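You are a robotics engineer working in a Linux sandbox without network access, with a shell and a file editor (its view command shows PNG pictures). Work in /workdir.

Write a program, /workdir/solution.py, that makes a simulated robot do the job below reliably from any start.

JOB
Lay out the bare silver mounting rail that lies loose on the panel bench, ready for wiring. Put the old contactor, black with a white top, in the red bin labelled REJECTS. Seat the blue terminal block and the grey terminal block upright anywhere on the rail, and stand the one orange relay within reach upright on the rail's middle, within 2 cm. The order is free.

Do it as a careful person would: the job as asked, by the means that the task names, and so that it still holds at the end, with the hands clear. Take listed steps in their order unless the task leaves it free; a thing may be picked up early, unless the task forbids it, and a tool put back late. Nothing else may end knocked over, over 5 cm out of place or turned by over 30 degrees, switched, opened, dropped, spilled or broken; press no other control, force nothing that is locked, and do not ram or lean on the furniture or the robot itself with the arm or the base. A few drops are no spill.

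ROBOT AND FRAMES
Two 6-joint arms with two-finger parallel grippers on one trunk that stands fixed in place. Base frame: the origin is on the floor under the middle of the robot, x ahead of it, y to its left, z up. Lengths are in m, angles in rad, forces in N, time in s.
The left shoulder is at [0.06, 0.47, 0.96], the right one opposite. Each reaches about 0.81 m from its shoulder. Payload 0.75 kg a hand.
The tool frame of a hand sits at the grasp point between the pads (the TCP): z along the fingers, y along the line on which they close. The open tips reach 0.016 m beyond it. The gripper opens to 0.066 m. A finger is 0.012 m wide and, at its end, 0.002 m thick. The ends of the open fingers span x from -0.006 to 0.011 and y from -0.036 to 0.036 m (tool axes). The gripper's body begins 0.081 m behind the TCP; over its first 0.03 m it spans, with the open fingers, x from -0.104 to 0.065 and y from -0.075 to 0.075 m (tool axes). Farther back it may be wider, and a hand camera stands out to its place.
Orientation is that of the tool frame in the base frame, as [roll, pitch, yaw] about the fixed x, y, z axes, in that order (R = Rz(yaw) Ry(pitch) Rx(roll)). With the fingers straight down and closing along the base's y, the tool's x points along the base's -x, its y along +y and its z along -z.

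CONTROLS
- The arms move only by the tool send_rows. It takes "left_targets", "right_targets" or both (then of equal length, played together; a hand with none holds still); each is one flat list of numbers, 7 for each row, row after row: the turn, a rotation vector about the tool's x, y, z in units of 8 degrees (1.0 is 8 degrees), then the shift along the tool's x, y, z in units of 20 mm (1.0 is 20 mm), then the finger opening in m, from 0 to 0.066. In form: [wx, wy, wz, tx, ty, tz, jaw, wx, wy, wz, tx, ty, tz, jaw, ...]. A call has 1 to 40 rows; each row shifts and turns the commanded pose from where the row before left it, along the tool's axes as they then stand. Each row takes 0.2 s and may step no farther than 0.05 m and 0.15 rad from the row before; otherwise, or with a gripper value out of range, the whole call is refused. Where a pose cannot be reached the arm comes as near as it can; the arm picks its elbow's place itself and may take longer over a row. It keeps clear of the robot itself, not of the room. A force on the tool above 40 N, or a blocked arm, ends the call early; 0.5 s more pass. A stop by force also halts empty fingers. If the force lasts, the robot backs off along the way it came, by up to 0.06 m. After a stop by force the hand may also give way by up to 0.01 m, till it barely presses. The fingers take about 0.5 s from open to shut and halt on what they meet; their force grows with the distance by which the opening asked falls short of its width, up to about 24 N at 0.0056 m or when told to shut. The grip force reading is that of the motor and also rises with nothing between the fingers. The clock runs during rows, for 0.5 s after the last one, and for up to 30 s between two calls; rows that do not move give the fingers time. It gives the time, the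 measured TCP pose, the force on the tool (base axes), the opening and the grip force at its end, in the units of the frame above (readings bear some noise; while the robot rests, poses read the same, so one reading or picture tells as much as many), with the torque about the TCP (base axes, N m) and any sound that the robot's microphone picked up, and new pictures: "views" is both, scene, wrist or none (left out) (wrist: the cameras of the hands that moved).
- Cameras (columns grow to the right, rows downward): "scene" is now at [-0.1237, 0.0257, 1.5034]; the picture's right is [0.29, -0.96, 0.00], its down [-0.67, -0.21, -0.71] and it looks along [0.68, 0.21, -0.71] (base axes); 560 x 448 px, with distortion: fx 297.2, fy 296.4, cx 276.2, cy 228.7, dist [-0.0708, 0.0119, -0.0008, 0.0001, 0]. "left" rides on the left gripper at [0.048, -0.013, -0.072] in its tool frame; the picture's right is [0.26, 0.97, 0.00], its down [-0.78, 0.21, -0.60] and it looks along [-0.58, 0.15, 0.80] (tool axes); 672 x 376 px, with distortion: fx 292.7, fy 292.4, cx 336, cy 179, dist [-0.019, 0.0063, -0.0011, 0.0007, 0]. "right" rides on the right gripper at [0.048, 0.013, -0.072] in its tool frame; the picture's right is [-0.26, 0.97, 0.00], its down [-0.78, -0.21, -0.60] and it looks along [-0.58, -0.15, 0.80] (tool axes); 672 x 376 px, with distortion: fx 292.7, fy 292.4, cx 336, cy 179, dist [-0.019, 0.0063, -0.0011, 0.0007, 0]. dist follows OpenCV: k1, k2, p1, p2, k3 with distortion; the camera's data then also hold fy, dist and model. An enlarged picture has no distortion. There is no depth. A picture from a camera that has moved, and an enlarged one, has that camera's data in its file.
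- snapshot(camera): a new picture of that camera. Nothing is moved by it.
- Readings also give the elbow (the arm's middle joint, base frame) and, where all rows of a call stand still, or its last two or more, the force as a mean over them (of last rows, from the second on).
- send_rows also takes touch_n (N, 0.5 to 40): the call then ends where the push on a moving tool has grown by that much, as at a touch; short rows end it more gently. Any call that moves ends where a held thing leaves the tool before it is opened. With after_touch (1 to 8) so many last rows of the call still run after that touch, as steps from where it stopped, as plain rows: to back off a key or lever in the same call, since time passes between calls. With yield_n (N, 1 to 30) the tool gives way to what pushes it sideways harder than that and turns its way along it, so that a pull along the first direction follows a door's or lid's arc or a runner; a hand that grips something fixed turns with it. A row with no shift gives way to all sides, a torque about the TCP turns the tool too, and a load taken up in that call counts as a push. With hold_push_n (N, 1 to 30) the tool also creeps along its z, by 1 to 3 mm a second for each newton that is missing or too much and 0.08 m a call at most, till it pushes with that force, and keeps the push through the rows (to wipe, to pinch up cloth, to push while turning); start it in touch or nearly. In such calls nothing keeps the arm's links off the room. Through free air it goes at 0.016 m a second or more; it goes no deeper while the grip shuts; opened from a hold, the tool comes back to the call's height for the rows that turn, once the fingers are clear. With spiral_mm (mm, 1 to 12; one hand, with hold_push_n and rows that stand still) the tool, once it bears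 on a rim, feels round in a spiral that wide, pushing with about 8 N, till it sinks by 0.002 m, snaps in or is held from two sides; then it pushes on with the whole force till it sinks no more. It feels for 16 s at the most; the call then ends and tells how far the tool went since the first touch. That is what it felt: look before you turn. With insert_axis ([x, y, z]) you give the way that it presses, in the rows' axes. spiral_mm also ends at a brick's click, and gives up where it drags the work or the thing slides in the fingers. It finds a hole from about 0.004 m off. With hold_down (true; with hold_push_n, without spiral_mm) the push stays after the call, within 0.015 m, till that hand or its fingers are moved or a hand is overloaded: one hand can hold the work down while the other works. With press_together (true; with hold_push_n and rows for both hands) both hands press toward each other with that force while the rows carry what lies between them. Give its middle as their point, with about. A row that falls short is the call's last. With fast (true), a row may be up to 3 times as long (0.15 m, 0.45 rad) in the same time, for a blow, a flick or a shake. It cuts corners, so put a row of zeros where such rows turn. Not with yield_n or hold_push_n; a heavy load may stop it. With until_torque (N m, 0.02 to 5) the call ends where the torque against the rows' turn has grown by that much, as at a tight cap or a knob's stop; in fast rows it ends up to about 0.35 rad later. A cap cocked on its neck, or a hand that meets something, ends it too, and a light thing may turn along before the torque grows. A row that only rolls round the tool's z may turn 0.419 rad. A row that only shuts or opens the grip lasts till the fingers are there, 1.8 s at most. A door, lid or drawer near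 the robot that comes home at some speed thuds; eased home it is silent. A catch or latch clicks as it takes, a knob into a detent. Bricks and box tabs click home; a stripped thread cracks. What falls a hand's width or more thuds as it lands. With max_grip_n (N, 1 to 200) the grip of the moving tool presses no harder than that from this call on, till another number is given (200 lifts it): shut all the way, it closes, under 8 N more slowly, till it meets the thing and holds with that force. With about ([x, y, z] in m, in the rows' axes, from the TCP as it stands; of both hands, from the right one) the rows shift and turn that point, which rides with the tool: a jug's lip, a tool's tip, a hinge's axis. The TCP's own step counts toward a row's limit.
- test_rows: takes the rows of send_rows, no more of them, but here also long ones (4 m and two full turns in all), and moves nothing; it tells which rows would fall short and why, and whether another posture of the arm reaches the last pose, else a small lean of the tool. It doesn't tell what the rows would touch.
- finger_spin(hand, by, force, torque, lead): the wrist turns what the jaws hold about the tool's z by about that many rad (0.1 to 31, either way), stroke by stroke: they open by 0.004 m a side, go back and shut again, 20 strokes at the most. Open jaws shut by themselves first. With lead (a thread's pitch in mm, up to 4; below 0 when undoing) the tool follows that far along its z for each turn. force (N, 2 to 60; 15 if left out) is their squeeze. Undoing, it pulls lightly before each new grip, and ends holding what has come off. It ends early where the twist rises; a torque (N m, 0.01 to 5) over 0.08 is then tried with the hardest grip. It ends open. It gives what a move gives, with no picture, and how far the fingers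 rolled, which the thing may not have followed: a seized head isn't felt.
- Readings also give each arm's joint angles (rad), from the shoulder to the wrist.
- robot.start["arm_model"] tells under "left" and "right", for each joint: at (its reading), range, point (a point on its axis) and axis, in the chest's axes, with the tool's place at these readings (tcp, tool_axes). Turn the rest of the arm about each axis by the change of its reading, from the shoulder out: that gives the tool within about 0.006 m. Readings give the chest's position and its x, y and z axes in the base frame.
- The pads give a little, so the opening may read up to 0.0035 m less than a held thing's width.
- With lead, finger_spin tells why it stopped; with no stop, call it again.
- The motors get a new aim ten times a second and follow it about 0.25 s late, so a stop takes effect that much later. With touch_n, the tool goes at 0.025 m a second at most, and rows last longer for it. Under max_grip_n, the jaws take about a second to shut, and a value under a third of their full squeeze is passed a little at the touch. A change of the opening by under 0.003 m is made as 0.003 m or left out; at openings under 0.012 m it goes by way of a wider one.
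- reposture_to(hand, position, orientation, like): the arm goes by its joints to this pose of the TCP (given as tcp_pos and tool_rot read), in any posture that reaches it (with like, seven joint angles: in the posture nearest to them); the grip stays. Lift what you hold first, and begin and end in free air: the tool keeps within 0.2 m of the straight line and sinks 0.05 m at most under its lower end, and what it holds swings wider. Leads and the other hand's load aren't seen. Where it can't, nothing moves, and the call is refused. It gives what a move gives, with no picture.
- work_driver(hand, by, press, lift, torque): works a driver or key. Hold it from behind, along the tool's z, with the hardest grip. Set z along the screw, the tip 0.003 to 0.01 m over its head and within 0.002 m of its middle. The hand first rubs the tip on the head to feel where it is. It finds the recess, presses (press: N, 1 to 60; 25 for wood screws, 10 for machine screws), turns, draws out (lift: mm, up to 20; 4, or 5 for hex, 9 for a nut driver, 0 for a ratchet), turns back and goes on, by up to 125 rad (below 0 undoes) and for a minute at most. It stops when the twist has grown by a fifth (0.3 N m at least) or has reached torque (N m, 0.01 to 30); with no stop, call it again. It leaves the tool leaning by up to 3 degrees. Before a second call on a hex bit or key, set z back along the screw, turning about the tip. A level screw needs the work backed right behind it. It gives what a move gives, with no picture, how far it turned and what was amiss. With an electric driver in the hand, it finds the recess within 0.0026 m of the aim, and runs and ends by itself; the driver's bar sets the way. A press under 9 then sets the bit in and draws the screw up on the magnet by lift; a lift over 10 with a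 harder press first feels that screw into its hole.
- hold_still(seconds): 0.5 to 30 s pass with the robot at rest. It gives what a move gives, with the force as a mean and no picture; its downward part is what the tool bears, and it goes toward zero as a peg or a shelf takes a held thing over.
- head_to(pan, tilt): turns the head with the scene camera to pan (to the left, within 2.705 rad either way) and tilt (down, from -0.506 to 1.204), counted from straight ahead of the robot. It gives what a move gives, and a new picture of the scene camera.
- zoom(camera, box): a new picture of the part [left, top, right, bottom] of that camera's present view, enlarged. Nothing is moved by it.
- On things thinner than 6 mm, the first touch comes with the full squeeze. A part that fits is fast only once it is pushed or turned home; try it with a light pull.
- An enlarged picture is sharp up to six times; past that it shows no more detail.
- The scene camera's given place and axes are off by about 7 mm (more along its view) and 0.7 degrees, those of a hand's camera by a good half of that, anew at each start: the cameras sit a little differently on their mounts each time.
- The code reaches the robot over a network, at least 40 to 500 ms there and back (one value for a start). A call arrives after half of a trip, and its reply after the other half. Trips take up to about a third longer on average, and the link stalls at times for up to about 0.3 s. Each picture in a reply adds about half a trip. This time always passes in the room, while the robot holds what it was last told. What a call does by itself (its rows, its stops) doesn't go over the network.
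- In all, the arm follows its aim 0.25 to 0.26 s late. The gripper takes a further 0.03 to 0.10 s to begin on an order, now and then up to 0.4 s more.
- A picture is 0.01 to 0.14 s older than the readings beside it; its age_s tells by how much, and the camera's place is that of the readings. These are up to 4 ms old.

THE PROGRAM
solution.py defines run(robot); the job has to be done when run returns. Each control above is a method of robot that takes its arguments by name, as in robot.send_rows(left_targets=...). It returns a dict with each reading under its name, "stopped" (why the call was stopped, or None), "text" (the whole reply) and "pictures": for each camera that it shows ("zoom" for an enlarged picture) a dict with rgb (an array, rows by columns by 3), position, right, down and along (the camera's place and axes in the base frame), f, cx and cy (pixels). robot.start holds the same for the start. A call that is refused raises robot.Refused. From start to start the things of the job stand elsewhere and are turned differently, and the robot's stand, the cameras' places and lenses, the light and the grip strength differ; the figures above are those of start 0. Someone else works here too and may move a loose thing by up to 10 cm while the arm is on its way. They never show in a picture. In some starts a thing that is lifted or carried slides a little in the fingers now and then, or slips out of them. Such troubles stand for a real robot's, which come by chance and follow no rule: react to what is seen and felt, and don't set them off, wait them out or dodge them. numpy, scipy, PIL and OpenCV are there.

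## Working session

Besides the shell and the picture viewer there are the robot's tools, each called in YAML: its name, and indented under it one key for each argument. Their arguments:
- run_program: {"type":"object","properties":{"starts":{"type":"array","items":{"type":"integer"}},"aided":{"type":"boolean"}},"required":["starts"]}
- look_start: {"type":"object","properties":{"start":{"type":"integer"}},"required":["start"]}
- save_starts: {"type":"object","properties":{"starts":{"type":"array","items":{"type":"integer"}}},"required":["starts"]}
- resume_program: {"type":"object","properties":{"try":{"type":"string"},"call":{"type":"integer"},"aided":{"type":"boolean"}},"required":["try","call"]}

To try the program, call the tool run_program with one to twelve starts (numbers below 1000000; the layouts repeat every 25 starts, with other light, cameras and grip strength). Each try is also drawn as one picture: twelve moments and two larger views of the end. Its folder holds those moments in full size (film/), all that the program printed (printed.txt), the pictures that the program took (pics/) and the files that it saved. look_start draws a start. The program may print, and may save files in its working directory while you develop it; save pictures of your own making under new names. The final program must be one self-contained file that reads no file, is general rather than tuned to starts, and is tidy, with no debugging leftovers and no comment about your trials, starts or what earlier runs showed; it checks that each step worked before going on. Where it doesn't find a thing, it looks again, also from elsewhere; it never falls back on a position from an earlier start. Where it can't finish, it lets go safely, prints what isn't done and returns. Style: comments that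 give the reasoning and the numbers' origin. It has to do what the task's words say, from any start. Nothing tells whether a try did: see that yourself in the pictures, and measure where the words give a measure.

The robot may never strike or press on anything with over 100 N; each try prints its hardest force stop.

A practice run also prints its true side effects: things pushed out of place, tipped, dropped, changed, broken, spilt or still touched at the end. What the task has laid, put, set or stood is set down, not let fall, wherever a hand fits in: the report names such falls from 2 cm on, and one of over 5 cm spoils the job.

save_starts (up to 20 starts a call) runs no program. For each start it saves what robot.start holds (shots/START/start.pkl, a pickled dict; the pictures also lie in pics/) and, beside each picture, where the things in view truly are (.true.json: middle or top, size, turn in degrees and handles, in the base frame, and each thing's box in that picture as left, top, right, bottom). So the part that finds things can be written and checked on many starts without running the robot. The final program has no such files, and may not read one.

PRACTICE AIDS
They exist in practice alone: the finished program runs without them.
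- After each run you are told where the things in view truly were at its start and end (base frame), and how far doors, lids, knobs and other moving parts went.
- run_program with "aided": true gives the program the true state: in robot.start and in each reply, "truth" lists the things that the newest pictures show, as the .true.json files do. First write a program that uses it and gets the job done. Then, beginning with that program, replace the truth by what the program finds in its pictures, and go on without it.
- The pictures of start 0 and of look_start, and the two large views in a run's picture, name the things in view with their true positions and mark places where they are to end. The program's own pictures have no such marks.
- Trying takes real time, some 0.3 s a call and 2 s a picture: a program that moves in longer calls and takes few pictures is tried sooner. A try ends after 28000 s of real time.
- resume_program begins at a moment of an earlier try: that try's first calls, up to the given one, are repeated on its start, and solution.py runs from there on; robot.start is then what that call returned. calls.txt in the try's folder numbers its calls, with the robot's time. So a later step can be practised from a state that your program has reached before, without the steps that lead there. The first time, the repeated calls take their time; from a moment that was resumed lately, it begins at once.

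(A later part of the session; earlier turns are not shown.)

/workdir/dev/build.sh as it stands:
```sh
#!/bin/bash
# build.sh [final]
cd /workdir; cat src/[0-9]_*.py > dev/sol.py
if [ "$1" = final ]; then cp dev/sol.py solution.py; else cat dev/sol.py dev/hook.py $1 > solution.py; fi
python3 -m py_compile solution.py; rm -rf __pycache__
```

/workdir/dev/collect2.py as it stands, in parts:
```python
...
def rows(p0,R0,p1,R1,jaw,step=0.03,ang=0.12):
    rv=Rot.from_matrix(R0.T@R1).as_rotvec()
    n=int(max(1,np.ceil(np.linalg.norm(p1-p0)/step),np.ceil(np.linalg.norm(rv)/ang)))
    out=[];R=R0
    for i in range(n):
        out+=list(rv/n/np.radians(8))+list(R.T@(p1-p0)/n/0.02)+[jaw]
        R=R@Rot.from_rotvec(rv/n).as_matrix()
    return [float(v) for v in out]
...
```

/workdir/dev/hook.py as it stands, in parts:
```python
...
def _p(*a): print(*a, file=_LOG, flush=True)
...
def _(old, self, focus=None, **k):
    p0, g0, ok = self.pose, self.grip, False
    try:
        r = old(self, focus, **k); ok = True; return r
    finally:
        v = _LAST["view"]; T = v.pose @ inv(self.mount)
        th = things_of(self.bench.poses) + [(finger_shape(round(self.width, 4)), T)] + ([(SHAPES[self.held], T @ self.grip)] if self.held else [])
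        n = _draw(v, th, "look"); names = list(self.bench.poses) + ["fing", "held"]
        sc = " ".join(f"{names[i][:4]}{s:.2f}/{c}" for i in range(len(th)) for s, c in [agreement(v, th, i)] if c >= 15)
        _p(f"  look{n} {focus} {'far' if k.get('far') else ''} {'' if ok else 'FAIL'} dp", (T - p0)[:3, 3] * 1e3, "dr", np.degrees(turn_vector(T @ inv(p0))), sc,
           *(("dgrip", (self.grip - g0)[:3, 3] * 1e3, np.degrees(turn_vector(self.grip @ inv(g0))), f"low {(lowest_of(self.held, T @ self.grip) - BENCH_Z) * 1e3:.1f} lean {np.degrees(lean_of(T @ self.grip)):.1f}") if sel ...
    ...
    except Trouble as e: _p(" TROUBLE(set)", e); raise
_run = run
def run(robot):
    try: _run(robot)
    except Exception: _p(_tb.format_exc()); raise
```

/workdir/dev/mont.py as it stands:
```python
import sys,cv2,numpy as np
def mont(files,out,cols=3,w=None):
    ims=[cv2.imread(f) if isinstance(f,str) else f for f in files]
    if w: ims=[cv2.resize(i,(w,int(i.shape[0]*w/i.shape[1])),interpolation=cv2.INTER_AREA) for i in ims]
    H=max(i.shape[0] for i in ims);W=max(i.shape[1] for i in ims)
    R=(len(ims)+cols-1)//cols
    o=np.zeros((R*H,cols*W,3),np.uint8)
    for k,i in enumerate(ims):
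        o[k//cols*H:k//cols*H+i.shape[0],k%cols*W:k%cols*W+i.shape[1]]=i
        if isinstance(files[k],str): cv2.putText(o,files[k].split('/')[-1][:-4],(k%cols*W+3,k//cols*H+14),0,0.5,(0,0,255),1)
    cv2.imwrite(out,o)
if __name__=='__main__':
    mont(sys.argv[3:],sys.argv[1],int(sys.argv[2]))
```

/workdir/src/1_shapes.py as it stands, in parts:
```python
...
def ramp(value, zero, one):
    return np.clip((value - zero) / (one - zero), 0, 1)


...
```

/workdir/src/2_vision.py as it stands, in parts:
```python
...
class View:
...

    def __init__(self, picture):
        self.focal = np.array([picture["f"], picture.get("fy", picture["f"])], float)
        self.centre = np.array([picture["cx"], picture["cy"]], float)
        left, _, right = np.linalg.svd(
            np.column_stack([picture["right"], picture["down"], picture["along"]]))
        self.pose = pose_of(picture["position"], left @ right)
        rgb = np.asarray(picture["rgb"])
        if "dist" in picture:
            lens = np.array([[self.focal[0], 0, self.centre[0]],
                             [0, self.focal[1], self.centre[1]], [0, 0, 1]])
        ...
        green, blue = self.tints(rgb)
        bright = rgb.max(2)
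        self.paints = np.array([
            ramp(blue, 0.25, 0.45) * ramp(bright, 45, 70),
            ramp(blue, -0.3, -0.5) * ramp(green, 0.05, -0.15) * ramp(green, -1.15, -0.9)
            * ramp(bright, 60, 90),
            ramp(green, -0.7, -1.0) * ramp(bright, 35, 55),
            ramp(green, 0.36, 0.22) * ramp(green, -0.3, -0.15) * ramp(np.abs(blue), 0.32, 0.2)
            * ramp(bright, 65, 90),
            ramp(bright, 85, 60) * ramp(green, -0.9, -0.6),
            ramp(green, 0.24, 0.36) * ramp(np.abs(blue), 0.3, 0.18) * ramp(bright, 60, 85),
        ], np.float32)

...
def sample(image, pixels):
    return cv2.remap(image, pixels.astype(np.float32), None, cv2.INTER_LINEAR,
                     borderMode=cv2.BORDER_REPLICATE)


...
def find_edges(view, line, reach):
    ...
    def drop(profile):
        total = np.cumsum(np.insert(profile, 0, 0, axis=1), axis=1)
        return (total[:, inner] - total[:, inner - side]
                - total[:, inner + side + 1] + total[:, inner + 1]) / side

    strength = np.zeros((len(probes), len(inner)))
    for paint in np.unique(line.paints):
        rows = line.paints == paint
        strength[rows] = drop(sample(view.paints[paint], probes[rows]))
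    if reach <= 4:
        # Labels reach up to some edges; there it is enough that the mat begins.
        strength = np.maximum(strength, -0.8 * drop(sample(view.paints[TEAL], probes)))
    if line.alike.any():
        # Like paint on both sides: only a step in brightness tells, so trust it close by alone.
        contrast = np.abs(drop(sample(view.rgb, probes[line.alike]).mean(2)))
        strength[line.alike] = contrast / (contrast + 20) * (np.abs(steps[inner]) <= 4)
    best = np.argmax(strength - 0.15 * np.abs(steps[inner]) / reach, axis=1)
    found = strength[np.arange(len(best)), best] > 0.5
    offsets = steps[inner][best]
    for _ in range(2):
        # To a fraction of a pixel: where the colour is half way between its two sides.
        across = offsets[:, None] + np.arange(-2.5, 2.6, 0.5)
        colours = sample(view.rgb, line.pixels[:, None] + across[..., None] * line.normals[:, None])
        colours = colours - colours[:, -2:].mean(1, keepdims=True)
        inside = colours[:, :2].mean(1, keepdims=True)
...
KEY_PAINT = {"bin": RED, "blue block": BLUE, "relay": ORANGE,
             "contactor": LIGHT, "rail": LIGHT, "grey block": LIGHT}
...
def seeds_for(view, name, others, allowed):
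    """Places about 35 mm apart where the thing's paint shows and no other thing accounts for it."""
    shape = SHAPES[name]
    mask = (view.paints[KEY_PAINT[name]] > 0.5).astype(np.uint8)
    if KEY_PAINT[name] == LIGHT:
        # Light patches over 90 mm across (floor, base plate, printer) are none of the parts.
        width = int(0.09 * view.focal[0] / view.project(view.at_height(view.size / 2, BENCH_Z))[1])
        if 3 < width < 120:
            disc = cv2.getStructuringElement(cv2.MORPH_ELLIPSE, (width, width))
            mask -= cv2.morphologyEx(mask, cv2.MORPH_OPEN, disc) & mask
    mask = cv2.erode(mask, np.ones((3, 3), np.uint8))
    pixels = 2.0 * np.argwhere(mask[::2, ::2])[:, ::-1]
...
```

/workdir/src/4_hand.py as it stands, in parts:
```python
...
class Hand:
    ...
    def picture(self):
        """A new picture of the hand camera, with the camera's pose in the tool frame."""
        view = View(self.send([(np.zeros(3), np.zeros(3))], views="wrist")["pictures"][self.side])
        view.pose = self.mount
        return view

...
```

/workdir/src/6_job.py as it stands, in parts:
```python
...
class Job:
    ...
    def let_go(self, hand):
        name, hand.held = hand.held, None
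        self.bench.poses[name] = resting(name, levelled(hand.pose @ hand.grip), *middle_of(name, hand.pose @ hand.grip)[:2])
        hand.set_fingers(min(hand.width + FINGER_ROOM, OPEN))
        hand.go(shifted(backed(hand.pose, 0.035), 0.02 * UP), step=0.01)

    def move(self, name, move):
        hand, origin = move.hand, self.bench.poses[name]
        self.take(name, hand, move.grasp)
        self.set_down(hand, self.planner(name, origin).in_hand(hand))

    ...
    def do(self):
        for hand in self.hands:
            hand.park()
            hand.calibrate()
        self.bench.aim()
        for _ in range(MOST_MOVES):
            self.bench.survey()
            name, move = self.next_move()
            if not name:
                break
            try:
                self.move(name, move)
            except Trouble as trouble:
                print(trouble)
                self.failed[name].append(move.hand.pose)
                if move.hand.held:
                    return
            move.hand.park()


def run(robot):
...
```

View /workdir/dev/a.png

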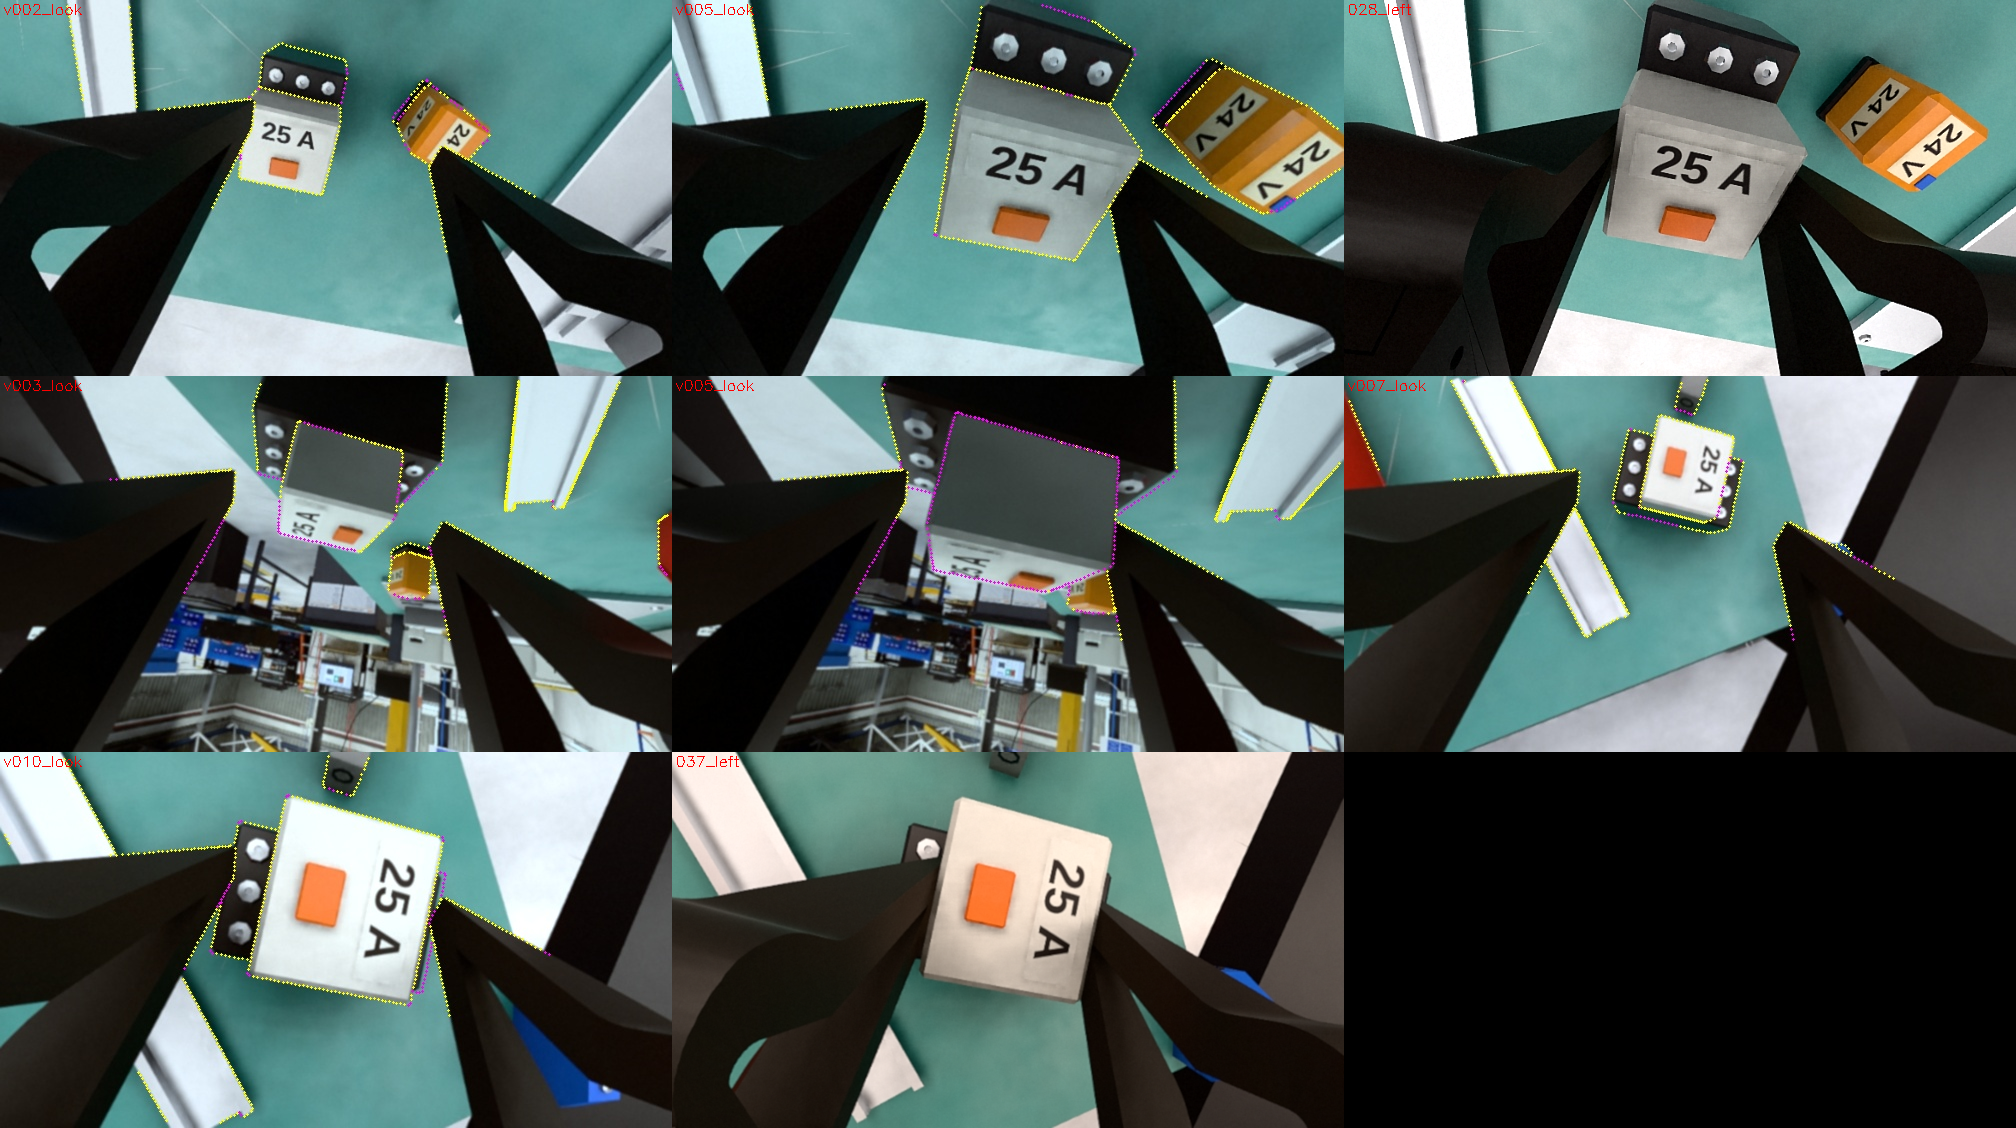

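```bash
cd /workdir && tail -6 runs/007_start23/calls.txt; cat > solution.py <<'E'
import numpy as np
from scipy.spatial.transform import Rotation as Rot
def run(robot):
    r=robot.start
    print(r['text'][:900])
    R=Rot.from_euler('xyz',r['left_tool_rot']).as_matrix()
    for k in range(6):
        s=R.T@np.array([0,0,0.01])/0.02
        r=robot.send_rows(left_targets=[0,0,0,*map(float,s),0]*2+[0,0,0,0,0,0,0]*3,**({'views':'wrist'} if k in(2,5) else {}))
        print(r['left_tcp_pos'],r['left_force'],r['left_width'],r['left_gripper_force'],r['stopped'])
    r=robot.hold_still(seconds=5); print(r['text'][:700])
E
```

```text
25 59.9 s send_rows
26 60.7 s send_rows
27 62.6 s send_rows
28 64.4 s send_rows
29 65.2 s send_rows
30 68.2 s send_rows
```

resume_program:
  try: "007_start23"
  call: 27

```text
start 23: the program ran to its end; ended at 78 s after 7 calls; force stops 0; side effects: contactor was let fall 2 cm into its place; picture: runs/008_start23/film.png
truly, at the start (base frame, m): contactor middle [0.385, -0.021, 0.9], turned 104.0 degrees; rejects bin top [0.616, 0.115, 0.863], turned 47.0 degrees; terminal block middle [0.248, -0.016, 0.882], turned -65.0 degrees; mounting rail middle [0.462, 0.03, 0.864], turned -37.0 degrees; terminal block middle [0.411, -0.111, 0.882], turned -79.0 degrees; relay middle [0.555, -0.177, 0.887], turned -84.0 degrees; picking bin middle [0.615, 0.116, 0.895], turned 47.0 degrees
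truly, at the end (base frame, m): contactor middle [0.382, -0.019, 0.9], turned 106.0 degrees; terminal block middle [0.248, -0.016, 0.882], turned -65.0 degrees; mounting rail middle [0.462, 0.03, 0.864], turned -37.0 degrees; terminal block middle [0.411, -0.111, 0.882], turned -79.0 degrees; relay middle [0.555, -0.177, 0.887], turned -84.0 degrees; picking bin middle [0.615, 0.116, 0.895], turned 47.0 degrees; cable gland middle [0.754, 0.005, 0.878], turned -135.0 degrees; top panel bench drawer middle [0.649, -0.025, 0.69], slid to 0.0 (shut 0.0, open 0.54)
truly, parts that move: top panel bench drawer slides from 0 (shut) to 540 (open) mm: 0 at the start, 0 to 0 on the way, 0 at the end
t: 62.6
left_tcp_pos: [0.3819, -0.018, 0.9298]
left_tool_rot: [-3.091, -0.642, -1.384]
left_force: [-11.4, 15.1, -0.2]
left_mean force: [-11.81, 15.72, -0.09]
left_moment: [-0.28, -0.36, 0.22]
left_width: 0.0415
left_gripper_force: 33.0
left_joint angles: [0.909, 0.482, 0.0, 1.459, 0.398, 0.63, 2.428]
left_elbow: [0.178, 0.3179, 1.198]
right_tcp_pos: [0.1979, -0.7731, 1.1305]
right_tool_rot: [3.124, -0.028, 2.012]
right_force: [-0.4, 1.7, -0.4]
right_mean force: [-0.68, 1.53, -0.61]
right_moment: [-0.03, -0.05, 0.02]
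right_width: 0.066
right_gripper_force: 0.1
right_joint angles: [-1.154, -0.042, 0.0, 1.384, 0.017, 1.829, -0.021]
right_elbow: [0.079, -0.5131, 1.262]
left joints allow a turn about the tool's z of: [5.411, -0.524]
chest position: [-0.0001, 0.0002, 0.9601]
chest axes: [[1.0, 0.0, 0.0], [0.0, 1.0, 0.0], [0.0, 0.0, 1.0]]
head pan, tilt: [-0.017, 0.799]
[0.3801, -0.0166, 0.9328] [-7.7, 9.4, -8.3] 0.0415 32.7 None
[0.3803, -0.0167, 0.9418] [-2.7, 2.8, -12.9] 0.0415 33.2 None
[0.382, -0.0191, 0.9705] [7.2, -10.1, 5.5] 0.0 26.1 stopped in row 5 (left hand): the held thing left the tool; the commanded pose is now the measured one
[0.381, -0.0184, 0.9775] [-4.7, 5.1, -8.7] 0.0 26.1 None
[0.3821, -0.019, 0.9924] [-2.3, 3.0, -9.1] 0.0 25.8 None
[0.3834, -0.0211, 1.014] [-3.0, 4.1, -9.5] 0.0 25.4 None
t: 78.4
left_tcp_pos: [0.3836, -0.0218, 1.0176]
left_tool_rot: [-3.117, -0.602, -1.373]
left_force: [1.6, -1.6, -5.1]
left_mean force: [-0.28, 0.64, -7.19]
left_moment: [-0.24, -0.14, 0.09]
left_width: 0.0
left_gripper_force: 25.6
left_joint angles: [0.909, 0.45, 0.0, 1.194, 0.288, 0.955, 2.581]
left_elbow: [0.1732, 0.3249, 1.2039]
right_tcp_pos: [0.198, -0.7731, 1.1305]
right_tool_rot: [3.124, -0.029, 2.012]
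right_force: [-0.5, 0.5, -0.1]
right_mean force: [-0.75, 1.07, -1.05]
right_moment: [-0.08, -0.04, 0.03]
right_width: 0.066
right_gripper_force: 0.2
right_joint angles: [-1.154, -0.042, 0.0, 1.384, 0.017, 1.829, -0.019]
right_elbow: [0.079, -0.5131, 1.262]
chest position: [-0.0001, 0.00
```

```bash
cd /workdir; ls runs/007_start12/film runs/008_start23/film runs/008_start23/pics | tr '\n' ' '; cat runs/008_start23/calls.txt | tail -9; python3 -c "
import cv2; print(cv2.imread('runs/007_start12/film.png').shape)"
```

```text
runs/007_start12/film: 00_0s.png 01_8s.png 02_10s.png 03_10s.png 04_11s.png 05_23s.png 06_29s.png 07_34s.png 08_39s.png 09_39s.png 10_45s.png 11_45s.png  runs/008_start23/film: 00_0s.png 01_6s.png 02_12s.png 03_27s.png 04_33s.png 05_43s.png 06_51s.png 07_57s.png 08_63s.png 09_68s.png 10_78s.png 11_78s.png  runs/008_start23/pics: 039_left.json 039_left.png 043_left.json 043_left.png 26 60.7 s send_rows
27 62.6 s send_rows
28 64.2 s send_rows
29 65.8 s send_rows
30 67.8 s send_rows
31 69.5 s send_rows
32 71.1 s send_rows
33 72.7 s send_rows
34 78.4 s hold_still
(1000, 1280, 3)
```

View /workdir/runs/007_start12/film.png

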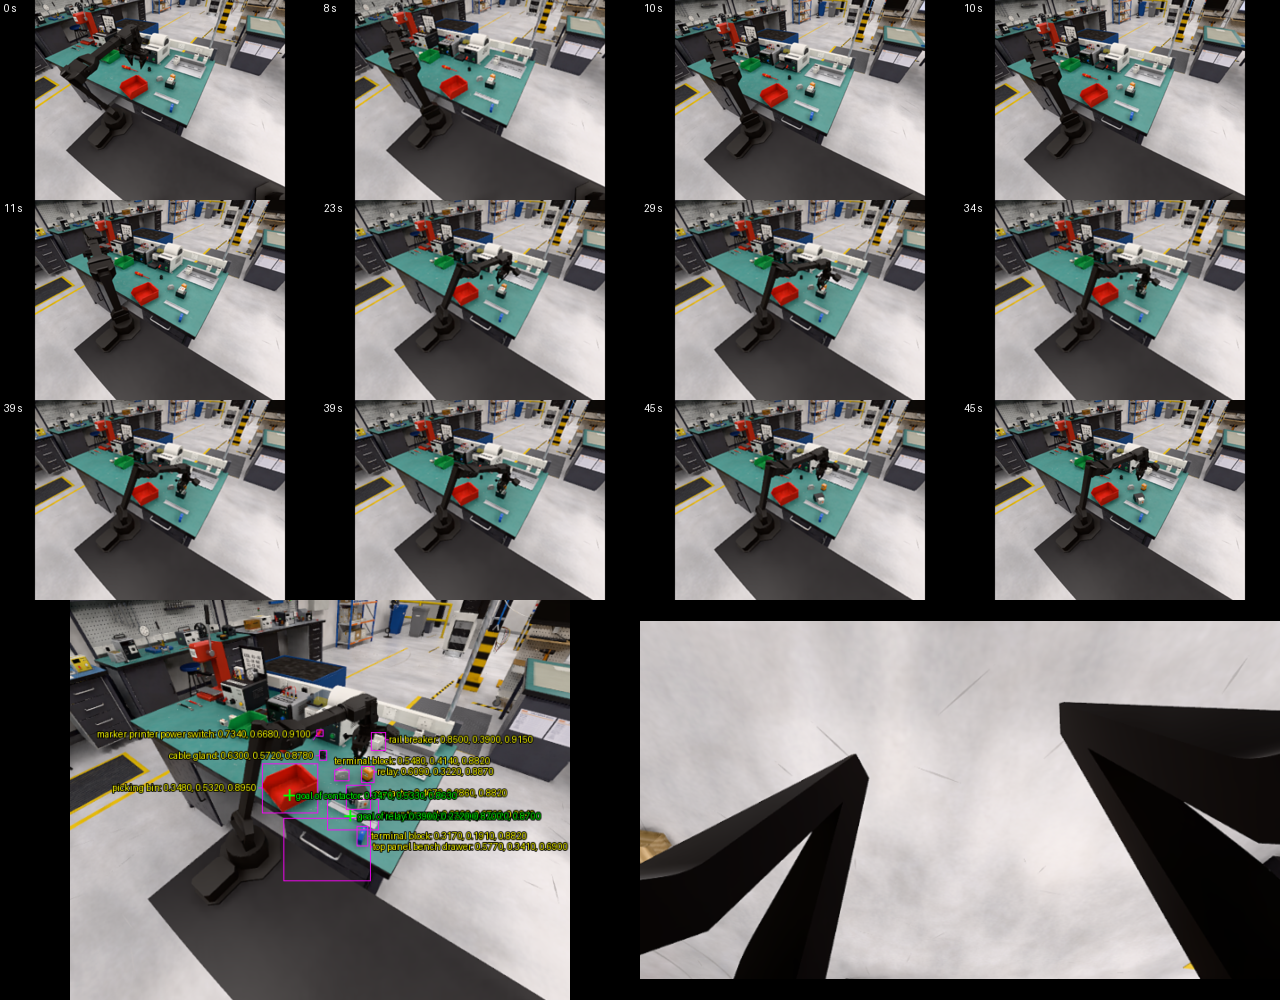

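```bash
cd /workdir && python3 - <<'E'
p='src/2_vision.py'; s=open(p).read()
s=s.replace('''    def __init__(self, picture):
        self.focal''','''    def __init__(self, picture, close=False):
        self.close = close       # from a hand, whose own shade may dim the paints
        self.focal''')
s=s.replace('''            * ramp(bright, 65, 90),
''','''            * (ramp(bright, 30, 45) if close else ramp(bright, 65, 90)),
''')
a=s.index('    if line.alike.any():'); b=s.index('    best = np.argmax(strength')
s=s[:a]+'''    rows = line.alike | view.close
    if rows.any():
        # With like paint on both sides only a step in brightness tells, so trust it close by alone.
        contrast = np.abs(drop(np.log(sample(view.rgb, probes[rows]).mean(2) + 20)))
        strength[rows] = np.maximum(strength[rows] * ~line.alike[rows, None],
                                    0.75 * contrast / (contrast + 0.06) * (np.abs(steps[inner]) <= 4))
'''+s[b:]
s=s.replace("mask = (view.paints[KEY_PAINT[name]] > 0.5).astype(np.uint8)","mask = ((view.paints[KEY_PAINT[name]] > 0.5) & (view.rgb.max(2) > 70)).astype(np.uint8)")
open(p,'w').write(s)
p='src/4_hand.py'; s=open(p).read()
s=s.replace('''["pictures"][self.side])
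        view.pose = self.mount''','''["pictures"][self.side], close=True)
        view.pose = self.mount''')
open(p,'w').write(s)
p='src/6_job.py'; s=open(p).read()
s=s.replace('''                self.failed[name].append(move.hand.pose)
                if move.hand.held:
                    return
''','''                self.failed[name].append(move.hand.pose)
                if isinstance(trouble, Slipped):
                    self.let_go(move.hand)
                if move.hand.held:
                    return
''')
open(p,'w').write(s)
p='dev/hook.py'; s=open(p).read()
s=s.replace('''_run = run
def run(robot):
    try: _run(robot)
    except Exception: _p(_tb.format_exc()); raise
''','''_J = []
class _Spy:
    def __init__(s, r): s.r = r; s.start = r.start
    def __getattr__(s, n): return getattr(s.r, n)
    def send_rows(s, **k):
        r = s.r.send_rows(**k); _LAST["reply"] = r
        _J.append((k, {a: b for a, b in r.items() if a != "pictures"})); return r
_run = run
def run(robot):
    try: _run(_Spy(robot))
    except Exception: _p(_tb.format_exc()); raise
    finally: _pk.dump(({a: b for a, b in robot.start.items() if a != "pictures"}, _J), open("rows.pkl", "wb"))
''')
s=s.replace('''    p0, g0, ok = self.pose, self.grip, False
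''','''    p0, g0, ok = self.pose, self.grip, False
    state = ({a: b for a, b in vars(self).items() if a not in ("robot", "bench")}, dict(self.bench.poses), focus, k)
''')
s=s.replace('''        sc = " ".join(f"{names''','''        pic = dict(_LAST["reply"]["pictures"][self.side]); pic["rgb"] = cv2.imencode(".png", pic["rgb"])[1]
        _pk.dump((state, pic, {a: b for a, b in _LAST["reply"].items() if a != "pictures"}), open(f"look{n:03d}.pkl", "wb"))
        sc = " ".join(f"{names''')
open(p,'w').write(s)
E
bash dev/build.sh; df -h /workdir | tail -1
```

```text
/dev/vda        252G  1.9G   80G   3% /
```

run_program:
  starts: [12,23,5]

```text
start 12: the program ran to its end; ended at 302 s after 179 calls; force stops 0; side effects: none; picture: runs/009_start12/film.png
truly, at the start (base frame, m): contactor middle [0.52, 0.302, 0.9], turned 3.0 degrees; rejects bin top [0.347, 0.533, 0.863], turned -108.0 degrees; terminal block middle [0.317, 0.191, 0.882], turned -169.0 degrees; mounting rail middle [0.39, 0.272, 0.864], turned -90.0 degrees; terminal block middle [0.548, 0.414, 0.882], turned -40.0 degrees; relay middle [0.609, 0.322, 0.887], turned -102.0 degrees; picking bin middle [0.348, 0.532, 0.895], turned -108.0 degrees; cable gland middle [0.63, 0.572, 0.878], turned -90.0 degrees
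truly, at the end (base frame, m): contactor middle [0.352, 0.534, 0.903], turned -77.0 degrees; terminal block middle [0.39, 0.201, 0.889], turned 179.0 degrees; mounting rail middle [0.39, 0.272, 0.864], turned -90.0 degrees; terminal block middle [0.391, 0.342, 0.889], turned 1.0 degrees; relay middle [0.395, 0.276, 0.895], turned -88.0 degrees; picking bin middle [0.348, 0.532, 0.895], turned -108.0 degrees; insulated screwdriver middle [0.55, 0.741, 0.874], turned -90.0 degrees
truly, parts that move: top panel bench drawer slides from 0 (shut) to 540 (open) mm: 0 at the start, 0 to 0 on the way, 0 at the end; marker printer print button slides from 0 (shut) to 4 (open) mm: -0 at the start, -0 to -0 on the way, -0 at the end; marker printer power switch turns from 0 (shut) to 50 (open) degrees: -0 at the start, -0 to -0 on the way, -0 at the end; second panel bench drawer slides from 0 (shut) to 540 (open) mm: 0 at the start, 0 to 0 on the way, 0 at the end
the contactor slipped out

start 23: the program ran to its end; ended at 256 s after 128 calls; force stops 0; side effects: relay is still touched; picture: runs/009_start23/film.png
truly, at the start (base frame, m): contactor middle [0.385, -0.021, 0.9], turned 104.0 degrees; rejects bin top [0.616, 0.115, 0.863], turned 47.0 degrees; terminal block middle [0.248, -0.016, 0.882], turned -65.0 degrees; mounting rail middle [0.462, 0.03, 0.864], turned -37.0 degrees; terminal block middle [0.411, -0.111, 0.882], turned -79.0 degrees; relay middle [0.555, -0.177, 0.887], turned -84.0 degrees; picking bin middle [0.615, 0.116, 0.895], turned 47.0 degrees
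truly, at the end (base frame, m): contactor middle [0.591, 0.132, 0.903], turned 129.0 degrees; terminal block middle [0.248, -0.016, 0.882], turned -65.0 degrees; mounting rail middle [0.463, 0.03, 0.864], turned -37.0 degrees; terminal block middle [0.411, -0.111, 0.882], turned -79.0 degrees; relay middle [0.461, 0.033, 0.901], turned 143.0 degrees; picking bin middle [0.615, 0.116, 0.895], turned 47.0 degrees; cable gland middle [0.754, 0.005, 0.878], turned -135.0 degrees; top panel bench drawer middle [0.649, -0.025, 0.69], slid to 0.0 (shut 0.0, open 0.54); insulated screwdriver middle [0.817, 0.181, 0.874], turned -135.0 degrees; second panel bench drawer middle [0.649, -0.025, 0.517], slid to 0.0 (shut 0.0, open 0.54)
truly, parts that move: top panel bench drawer slides from 0 (shut) to 540 (open) mm: 0 at the start, 0 to 0 on the way, 0 at the end; marker printer print button slides from 0 (shut) to 4 (open) mm: -0 at the start, -0 to -0 on the way, -0 at the end; marker printer power switch turns from 0 (shut) to 50 (open) degrees: -0 at the start, -0 to -0 on the way, -0 at the end; second panel bench drawer slides from 0 (shut) to 540 (open) mm: 0 at the start, 0 to 0 on the way, 0 at the end
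the rail is not where it was

start 5: the program ran to its end; ended at 110 s after 53 calls; force stops 0; side effects: relay is still touched; picture: runs/009_start5/film.png
truly, at the start (base frame, m): contactor middle [0.344, -0.022, 0.9], turned -61.0 degrees; rejects bin top [0.573, 0.261, 0.863], turned 37.0 degrees; terminal block middle [0.369, 0.129, 0.882], turned -117.0 degrees; mounting rail middle [0.472, -0.006, 0.864], turned 42.0 degrees; terminal block middle [0.582, -0.021, 0.882], turned -26.0 degrees; relay middle [0.526, -0.143, 0.887], turned -174.0 degrees; picking bin middle [0.573, 0.261, 0.895], turned 37.0 degrees
truly, at the end (base frame, m): contactor middle [0.574, 0.264, 0.903], turned -24.0 degrees; rejects bin top [0.573, 0.261, 0.863], turned 37.0 degrees; terminal block middle [0.369, 0.129, 0.882], turned -117.0 degrees; mounting rail middle [0.472, -0.006, 0.864], turned 42.0 degrees; terminal block middle [0.582, -0.021, 0.882], turned -26.0 degrees; relay middle [0.467, -0.006, 0.918], turned -137.0 degrees; picking bin middle [0.573, 0.261, 0.895], turned 37.0 degrees; top panel bench drawer middle [0.649, -0.026, 0.69], slid to 0.0 (shut 0.0, open 0.54); cable gland middle [0.81, 0.011, 0.878], turned -135.0 degrees; rail breaker middle [0.877, -0.184, 0.915], turned -135.0 degrees
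truly, parts that move: top panel bench drawer slides from 0 (shut) to 540 (open) mm: 0 at the start, 0 to 0 on the way, 0 at the end; marker printer print button slides from 0 (shut) to 4 (open) mm: -0 at the start, -0 to -0 on the way, -0 at the end; second panel bench drawer slides from 0 (shut) to 540 (open) mm: 0 at the start, 0 to 0 on the way, 0 at the end
the rail is not where it was
```

```bash
cd /workdir; grep -v '^    go' runs/009_start23/dev.txt | cut -c1-250 | tail -22; echo; grep -v '^    go' runs/009_start5/dev.txt | cut -c1-250| tail -9; echo; grep -h -B1 -A2 'go 1[5-9]mm.*touch' runs/009_start*/dev.txt | cut -c1-250 | head -30; cd runs; python3 ../dev/mont.py ../dev/a.png 3 $(ls 009_start23/v*look.jpg | tail -4) $(ls 009_start5/v*look.jpg | tail -2)
```

```text
  fingers 0 -> 35.0
 SET cost 2.5 rail [472.   30.7]
  look25 rail far  dp [-2.6  0.1  0.8] dr [0.2 0.5 0.8] bin0.97/65 rail0.96/217 fing1.00/57 held0.78/204 dgrip [-0.8 -0.4  3.1] [ 0.3  0.8 -0.4] low 46.6 lean 1.1
  look26 rail   dp [ 5.2  1.3 -1.7] dr [-0.4  0.4 -0.1] bin0.94/86 rail0.96/89 fing0.98/62 held0.92/204 dgrip [ 4.6 -0.  -2.9] [ 0.3 15.4 -0.2] low 48.7 lean 13.9
  look27 rail   dp [-19.5  -3.    9.9] dr [-0.6  0.5  0.4] bin0.97/90 rail0.91/237 fing1.00/62 held0.89/203 dgrip [-0.  -0.1  0.3] [-0.1  0.1 -0.1] low 27.5 lean 1.1
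  look28 rail   dp [ 1.5 -0.6 -0.5] dr [-0.4  0.1 -0.1] bin0.97/90 rail0.85/219 fing0.96/62 held0.91/203 dgrip [ 0.1  0.1 -0.1] [-0.2  0.3  0. ] low 18.0 lean 0.5
  look29 rail   dp [-3.6 -0.9  0.9] dr [-0.4 -0.1 -0.1] bin0.99/87 rail0.89/259 fing0.98/63 held0.86/203 dgrip [ 0.3  0.2 -0.2] [-0.5  0.5 -0.2] low 14.8 lean 1.4
  look30 rail   dp [ 3.8  0.2 -0.7] dr [-0.2  0.2 -0.1] bin0.95/97 rail0.88/207 fing0.96/63 held0.93/203 dgrip [-0.3 -0.1  0.1] [ 0.2 -0.6  0.1] low 19.1 lean 0.7
  fingers 59 -> 59.0
survey31 bin 1.00 627,115,0 y47 l0 | blue 1.00 257,-16,0 y115 l0 | rail 0.99 473,30,-0 y143 l0 | grey 1.00 419,-111,-0 y101 l0 | rela 0.91 491,34,8 y142 l0 MISSING 22s
MOVE relay left cost 0.5 w35 gc0 skew 0 tilt 15 reach 0.560 -> rail [472.6  30.3]
  look32 relay far  dp [-3.3  3.3 -1.8] dr [-0.6 -2.4  0.2] bin0.95/263 rail0.96/92 grey0.97/37 rela0.99/107 fing1.00/121
  look33 relay   dp [ 0.4 -0.5  0.9] dr [ 0.1  0.1 -0.1] bin0.97/213 rail1.00/103 grey1.00/30 rela0.98/137 fing1.00/121
  look34 relay   dp [ 0.1 -0.   0.3] dr [-0.  -0.   0.1] bin0.91/210 rail1.00/87 grey1.00/17 rela0.94/160 fing1.00/121
  look35 relay   dp [ 0.  -0.4  0.6] dr [0.3 0.  0.1] bin0.94/199 rail1.00/79 rela0.89/211 fing1.00/121
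  fingers 0 -> 35.0
 SET cost 0.4 rail [472.3  30.4]
  look36 rail far  dp [-0.2  0.9 -1.9] dr [-0.4  0.3 -0.3] bin1.00/129 rail1.00/26 grey0.98/59 fing1.00/58 held0.87/214 dgrip [-0.1  0.   0. ] [-0.  -0.3 -0. ] low 59.3 lean 1.0
  look37 rail   dp [ 0.1 -0.1  0.1] dr [-0.1 -0.  -0. ] bin1.00/126 rail1.00/26 grey0.98/47 fing1.00/58 held0.86/213 dgrip [-0.1 -0.   0.2] [ 0.  -0.1 -0. ] low 50.5 lean 1.6
  look38 rail  FAIL dp [0.2 0.2 0.8] dr [-0.2 -0.2 -0. ] bin0.98/131 rail0.77/24 grey0.90/21 fing1.00/63 held0.90/204 dgrip [ 1.5 -0.   3.5] [0.  1.4 0. ] low 11.9 lean 1.9
 TROUBLE(set) the rail is not where it was
TROUBLE the rail is not where it was

  look12 relay   dp [-0.3  1.6 -1.9] dr [ 0.2 -0.2  0.1] rela1.00/148 grey0.54/24 fing1.00/119
  look13 relay   dp [ 0.1  1.  -0.1] dr [-0.1 -0.4  0.1] rela0.98/164 grey0.94/31 fing1.00/119
  look14 relay   dp [0.  1.1 0.3] dr [-0.1  0.6  0. ] rela0.92/215 fing1.00/113
  fingers 0 -> 35.2
 SET cost 1.0 rail [483.7  -0.8]
  look15 rail far  dp [ 2.5 -3.4 -2.6] dr [-0.1 -1.3 -1.1] rail1.00/36 grey0.94/17 fing1.00/55 held0.91/215 dgrip [-0.1 -0.   0.1] [ 0.  -0.2 -0. ] low 73.0 lean 3.4
  look16 rail  FAIL dp [ 0.4 -0.2 -1.8] dr [-0.6  0.2  0.3] bin0.80/38 rail1.00/17 grey1.00/17 fing1.00/55 held0.91/215 dgrip [-0.   0.1 -0.1] [-0.1 -0.1 -0.1] low 29.9 lean 0.4
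 TROUBLE(set) the rail is not where it was
TROUBLE the rail is not where it was
```

View /workdir/dev/a.png

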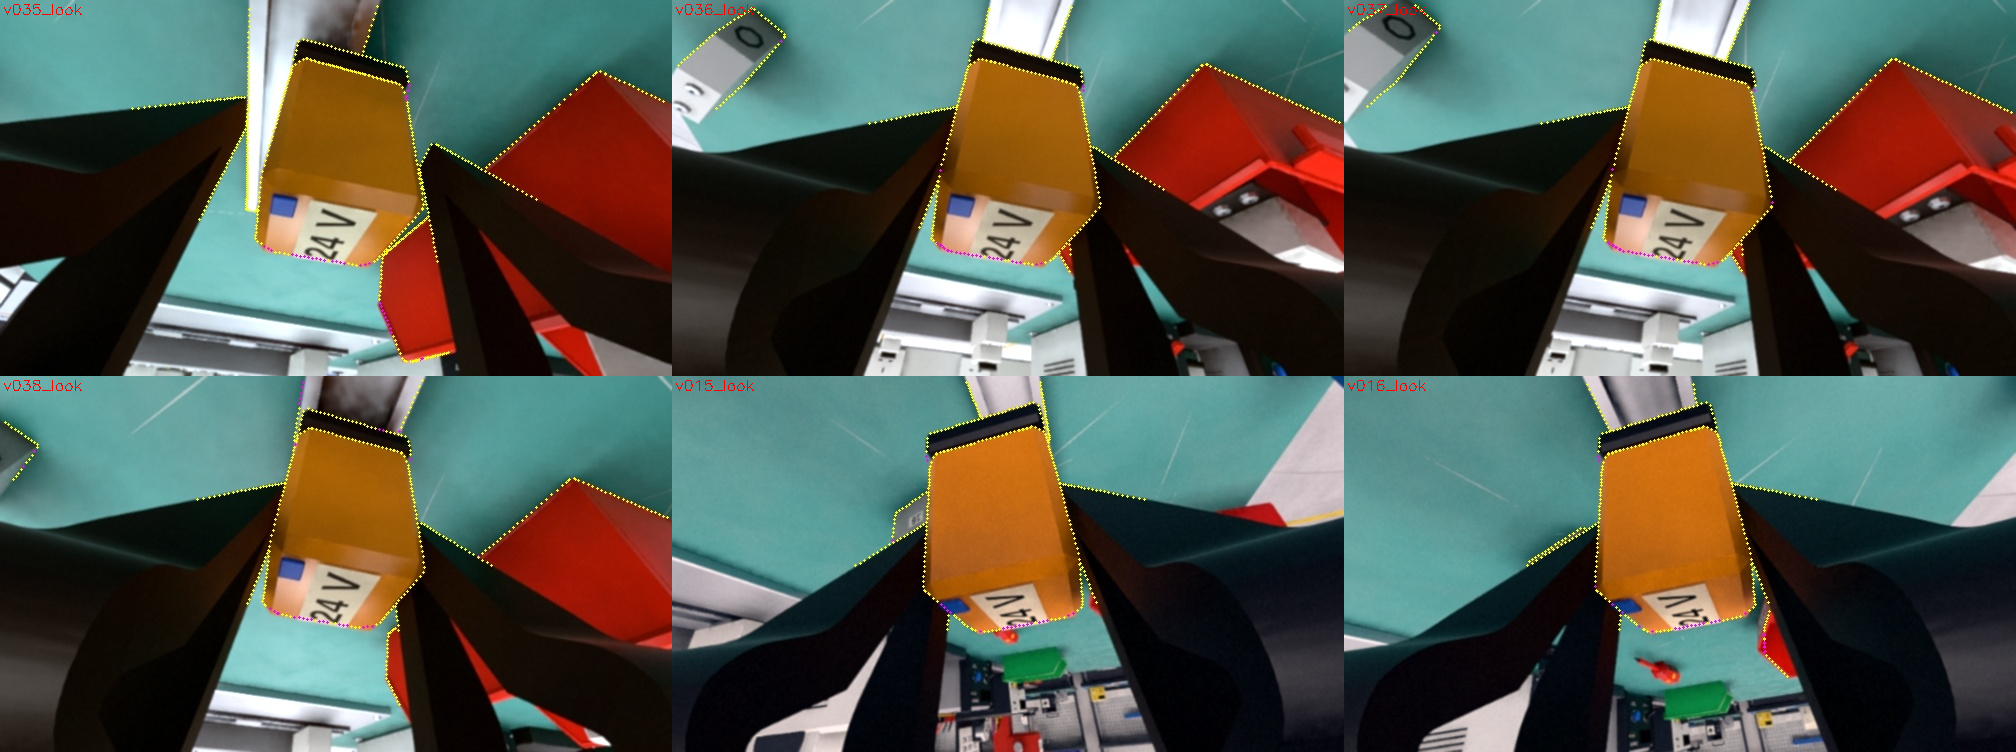

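```bash
cd /workdir/runs && sed -n '/look25/,/survey31/p' 009_start23/dev.txt | grep '^    go' | cut -c1-230; echo; grep -h -A1 'touch' 009_start12/dev.txt 009_start5/dev.txt| cut -c1-260; python3 ../dev/mont.py ../dev/a.png 3 009_start23/v02[5679]* 009_start23/v030* 009_start23/v031*
```

```text
    go 31mm miss [-0.7 -0.7 24. ] 2.0deg F [-16.0, -18.4, -2.7]  t=178 
    go 35mm miss [  2.8   0.8 -13.9] 1.0deg F [14.2, 12.6, -3.0]  t=182 
    go 14mm miss [-0.2 -1.6 -9.9] 1.0deg F [12.4, 11.7, -8.9]  t=183 
    go 10mm miss [-1.5 -0.3 -1.7] 0.3deg F [12.8, 12.2, -5.4]  t=184 
    go 2mm miss [-1.6 -0.2 -1.2] 0.2deg F [3.2, 4.2, -8.3]  t=186 
    go 23mm miss [-2.4  1.2 25.5] 2.0deg F [-14.1, -11.7, 2.3]  t=188 
    go 26mm miss [0.7 0.2 1.8] 0.4deg F [-14.6, -12.7, 2.1]  t=190 
    go 2mm miss [ 1.3  0.  -0.8] 0.3deg F [-13.6, -13.0, 3.0]  t=192 
    go 3mm miss [2.6 0.4 0.2] 0.3deg F [3.5, 3.5, 3.7]  t=194 
    go 3mm miss [ 1.4  0.1 -2. ] 0.3deg F [7.1, 3.4, 1.1]  t=195 
    go 2mm miss [-0.  -0.4 -4.2] 0.4deg F [6.5, 4.3, -0.1]  t=196 
    go 4mm miss [-1.  -0.4 -4.9] 0.5deg F [10.0, 8.7, -0.7]  t=198 
    go 14mm miss [-3.9  1.8 17.3] 0.5deg F [-0.4, -1.7, -1.4] stopped in row 7 (right hand): the force on the tool changed by as much as was asked; the commanded pose now lies on the row's line, as far along as the tool got t=200 
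    go 49mm miss [  0.1   2.4 -13.1] 0.9deg F [14.2, 13.2, -8.1]  t=205 
    go 839mm miss [ -5.1  -4.7 -13.6] 3.3deg F [-4.6, 13.0, -10.3]  t=212 
```

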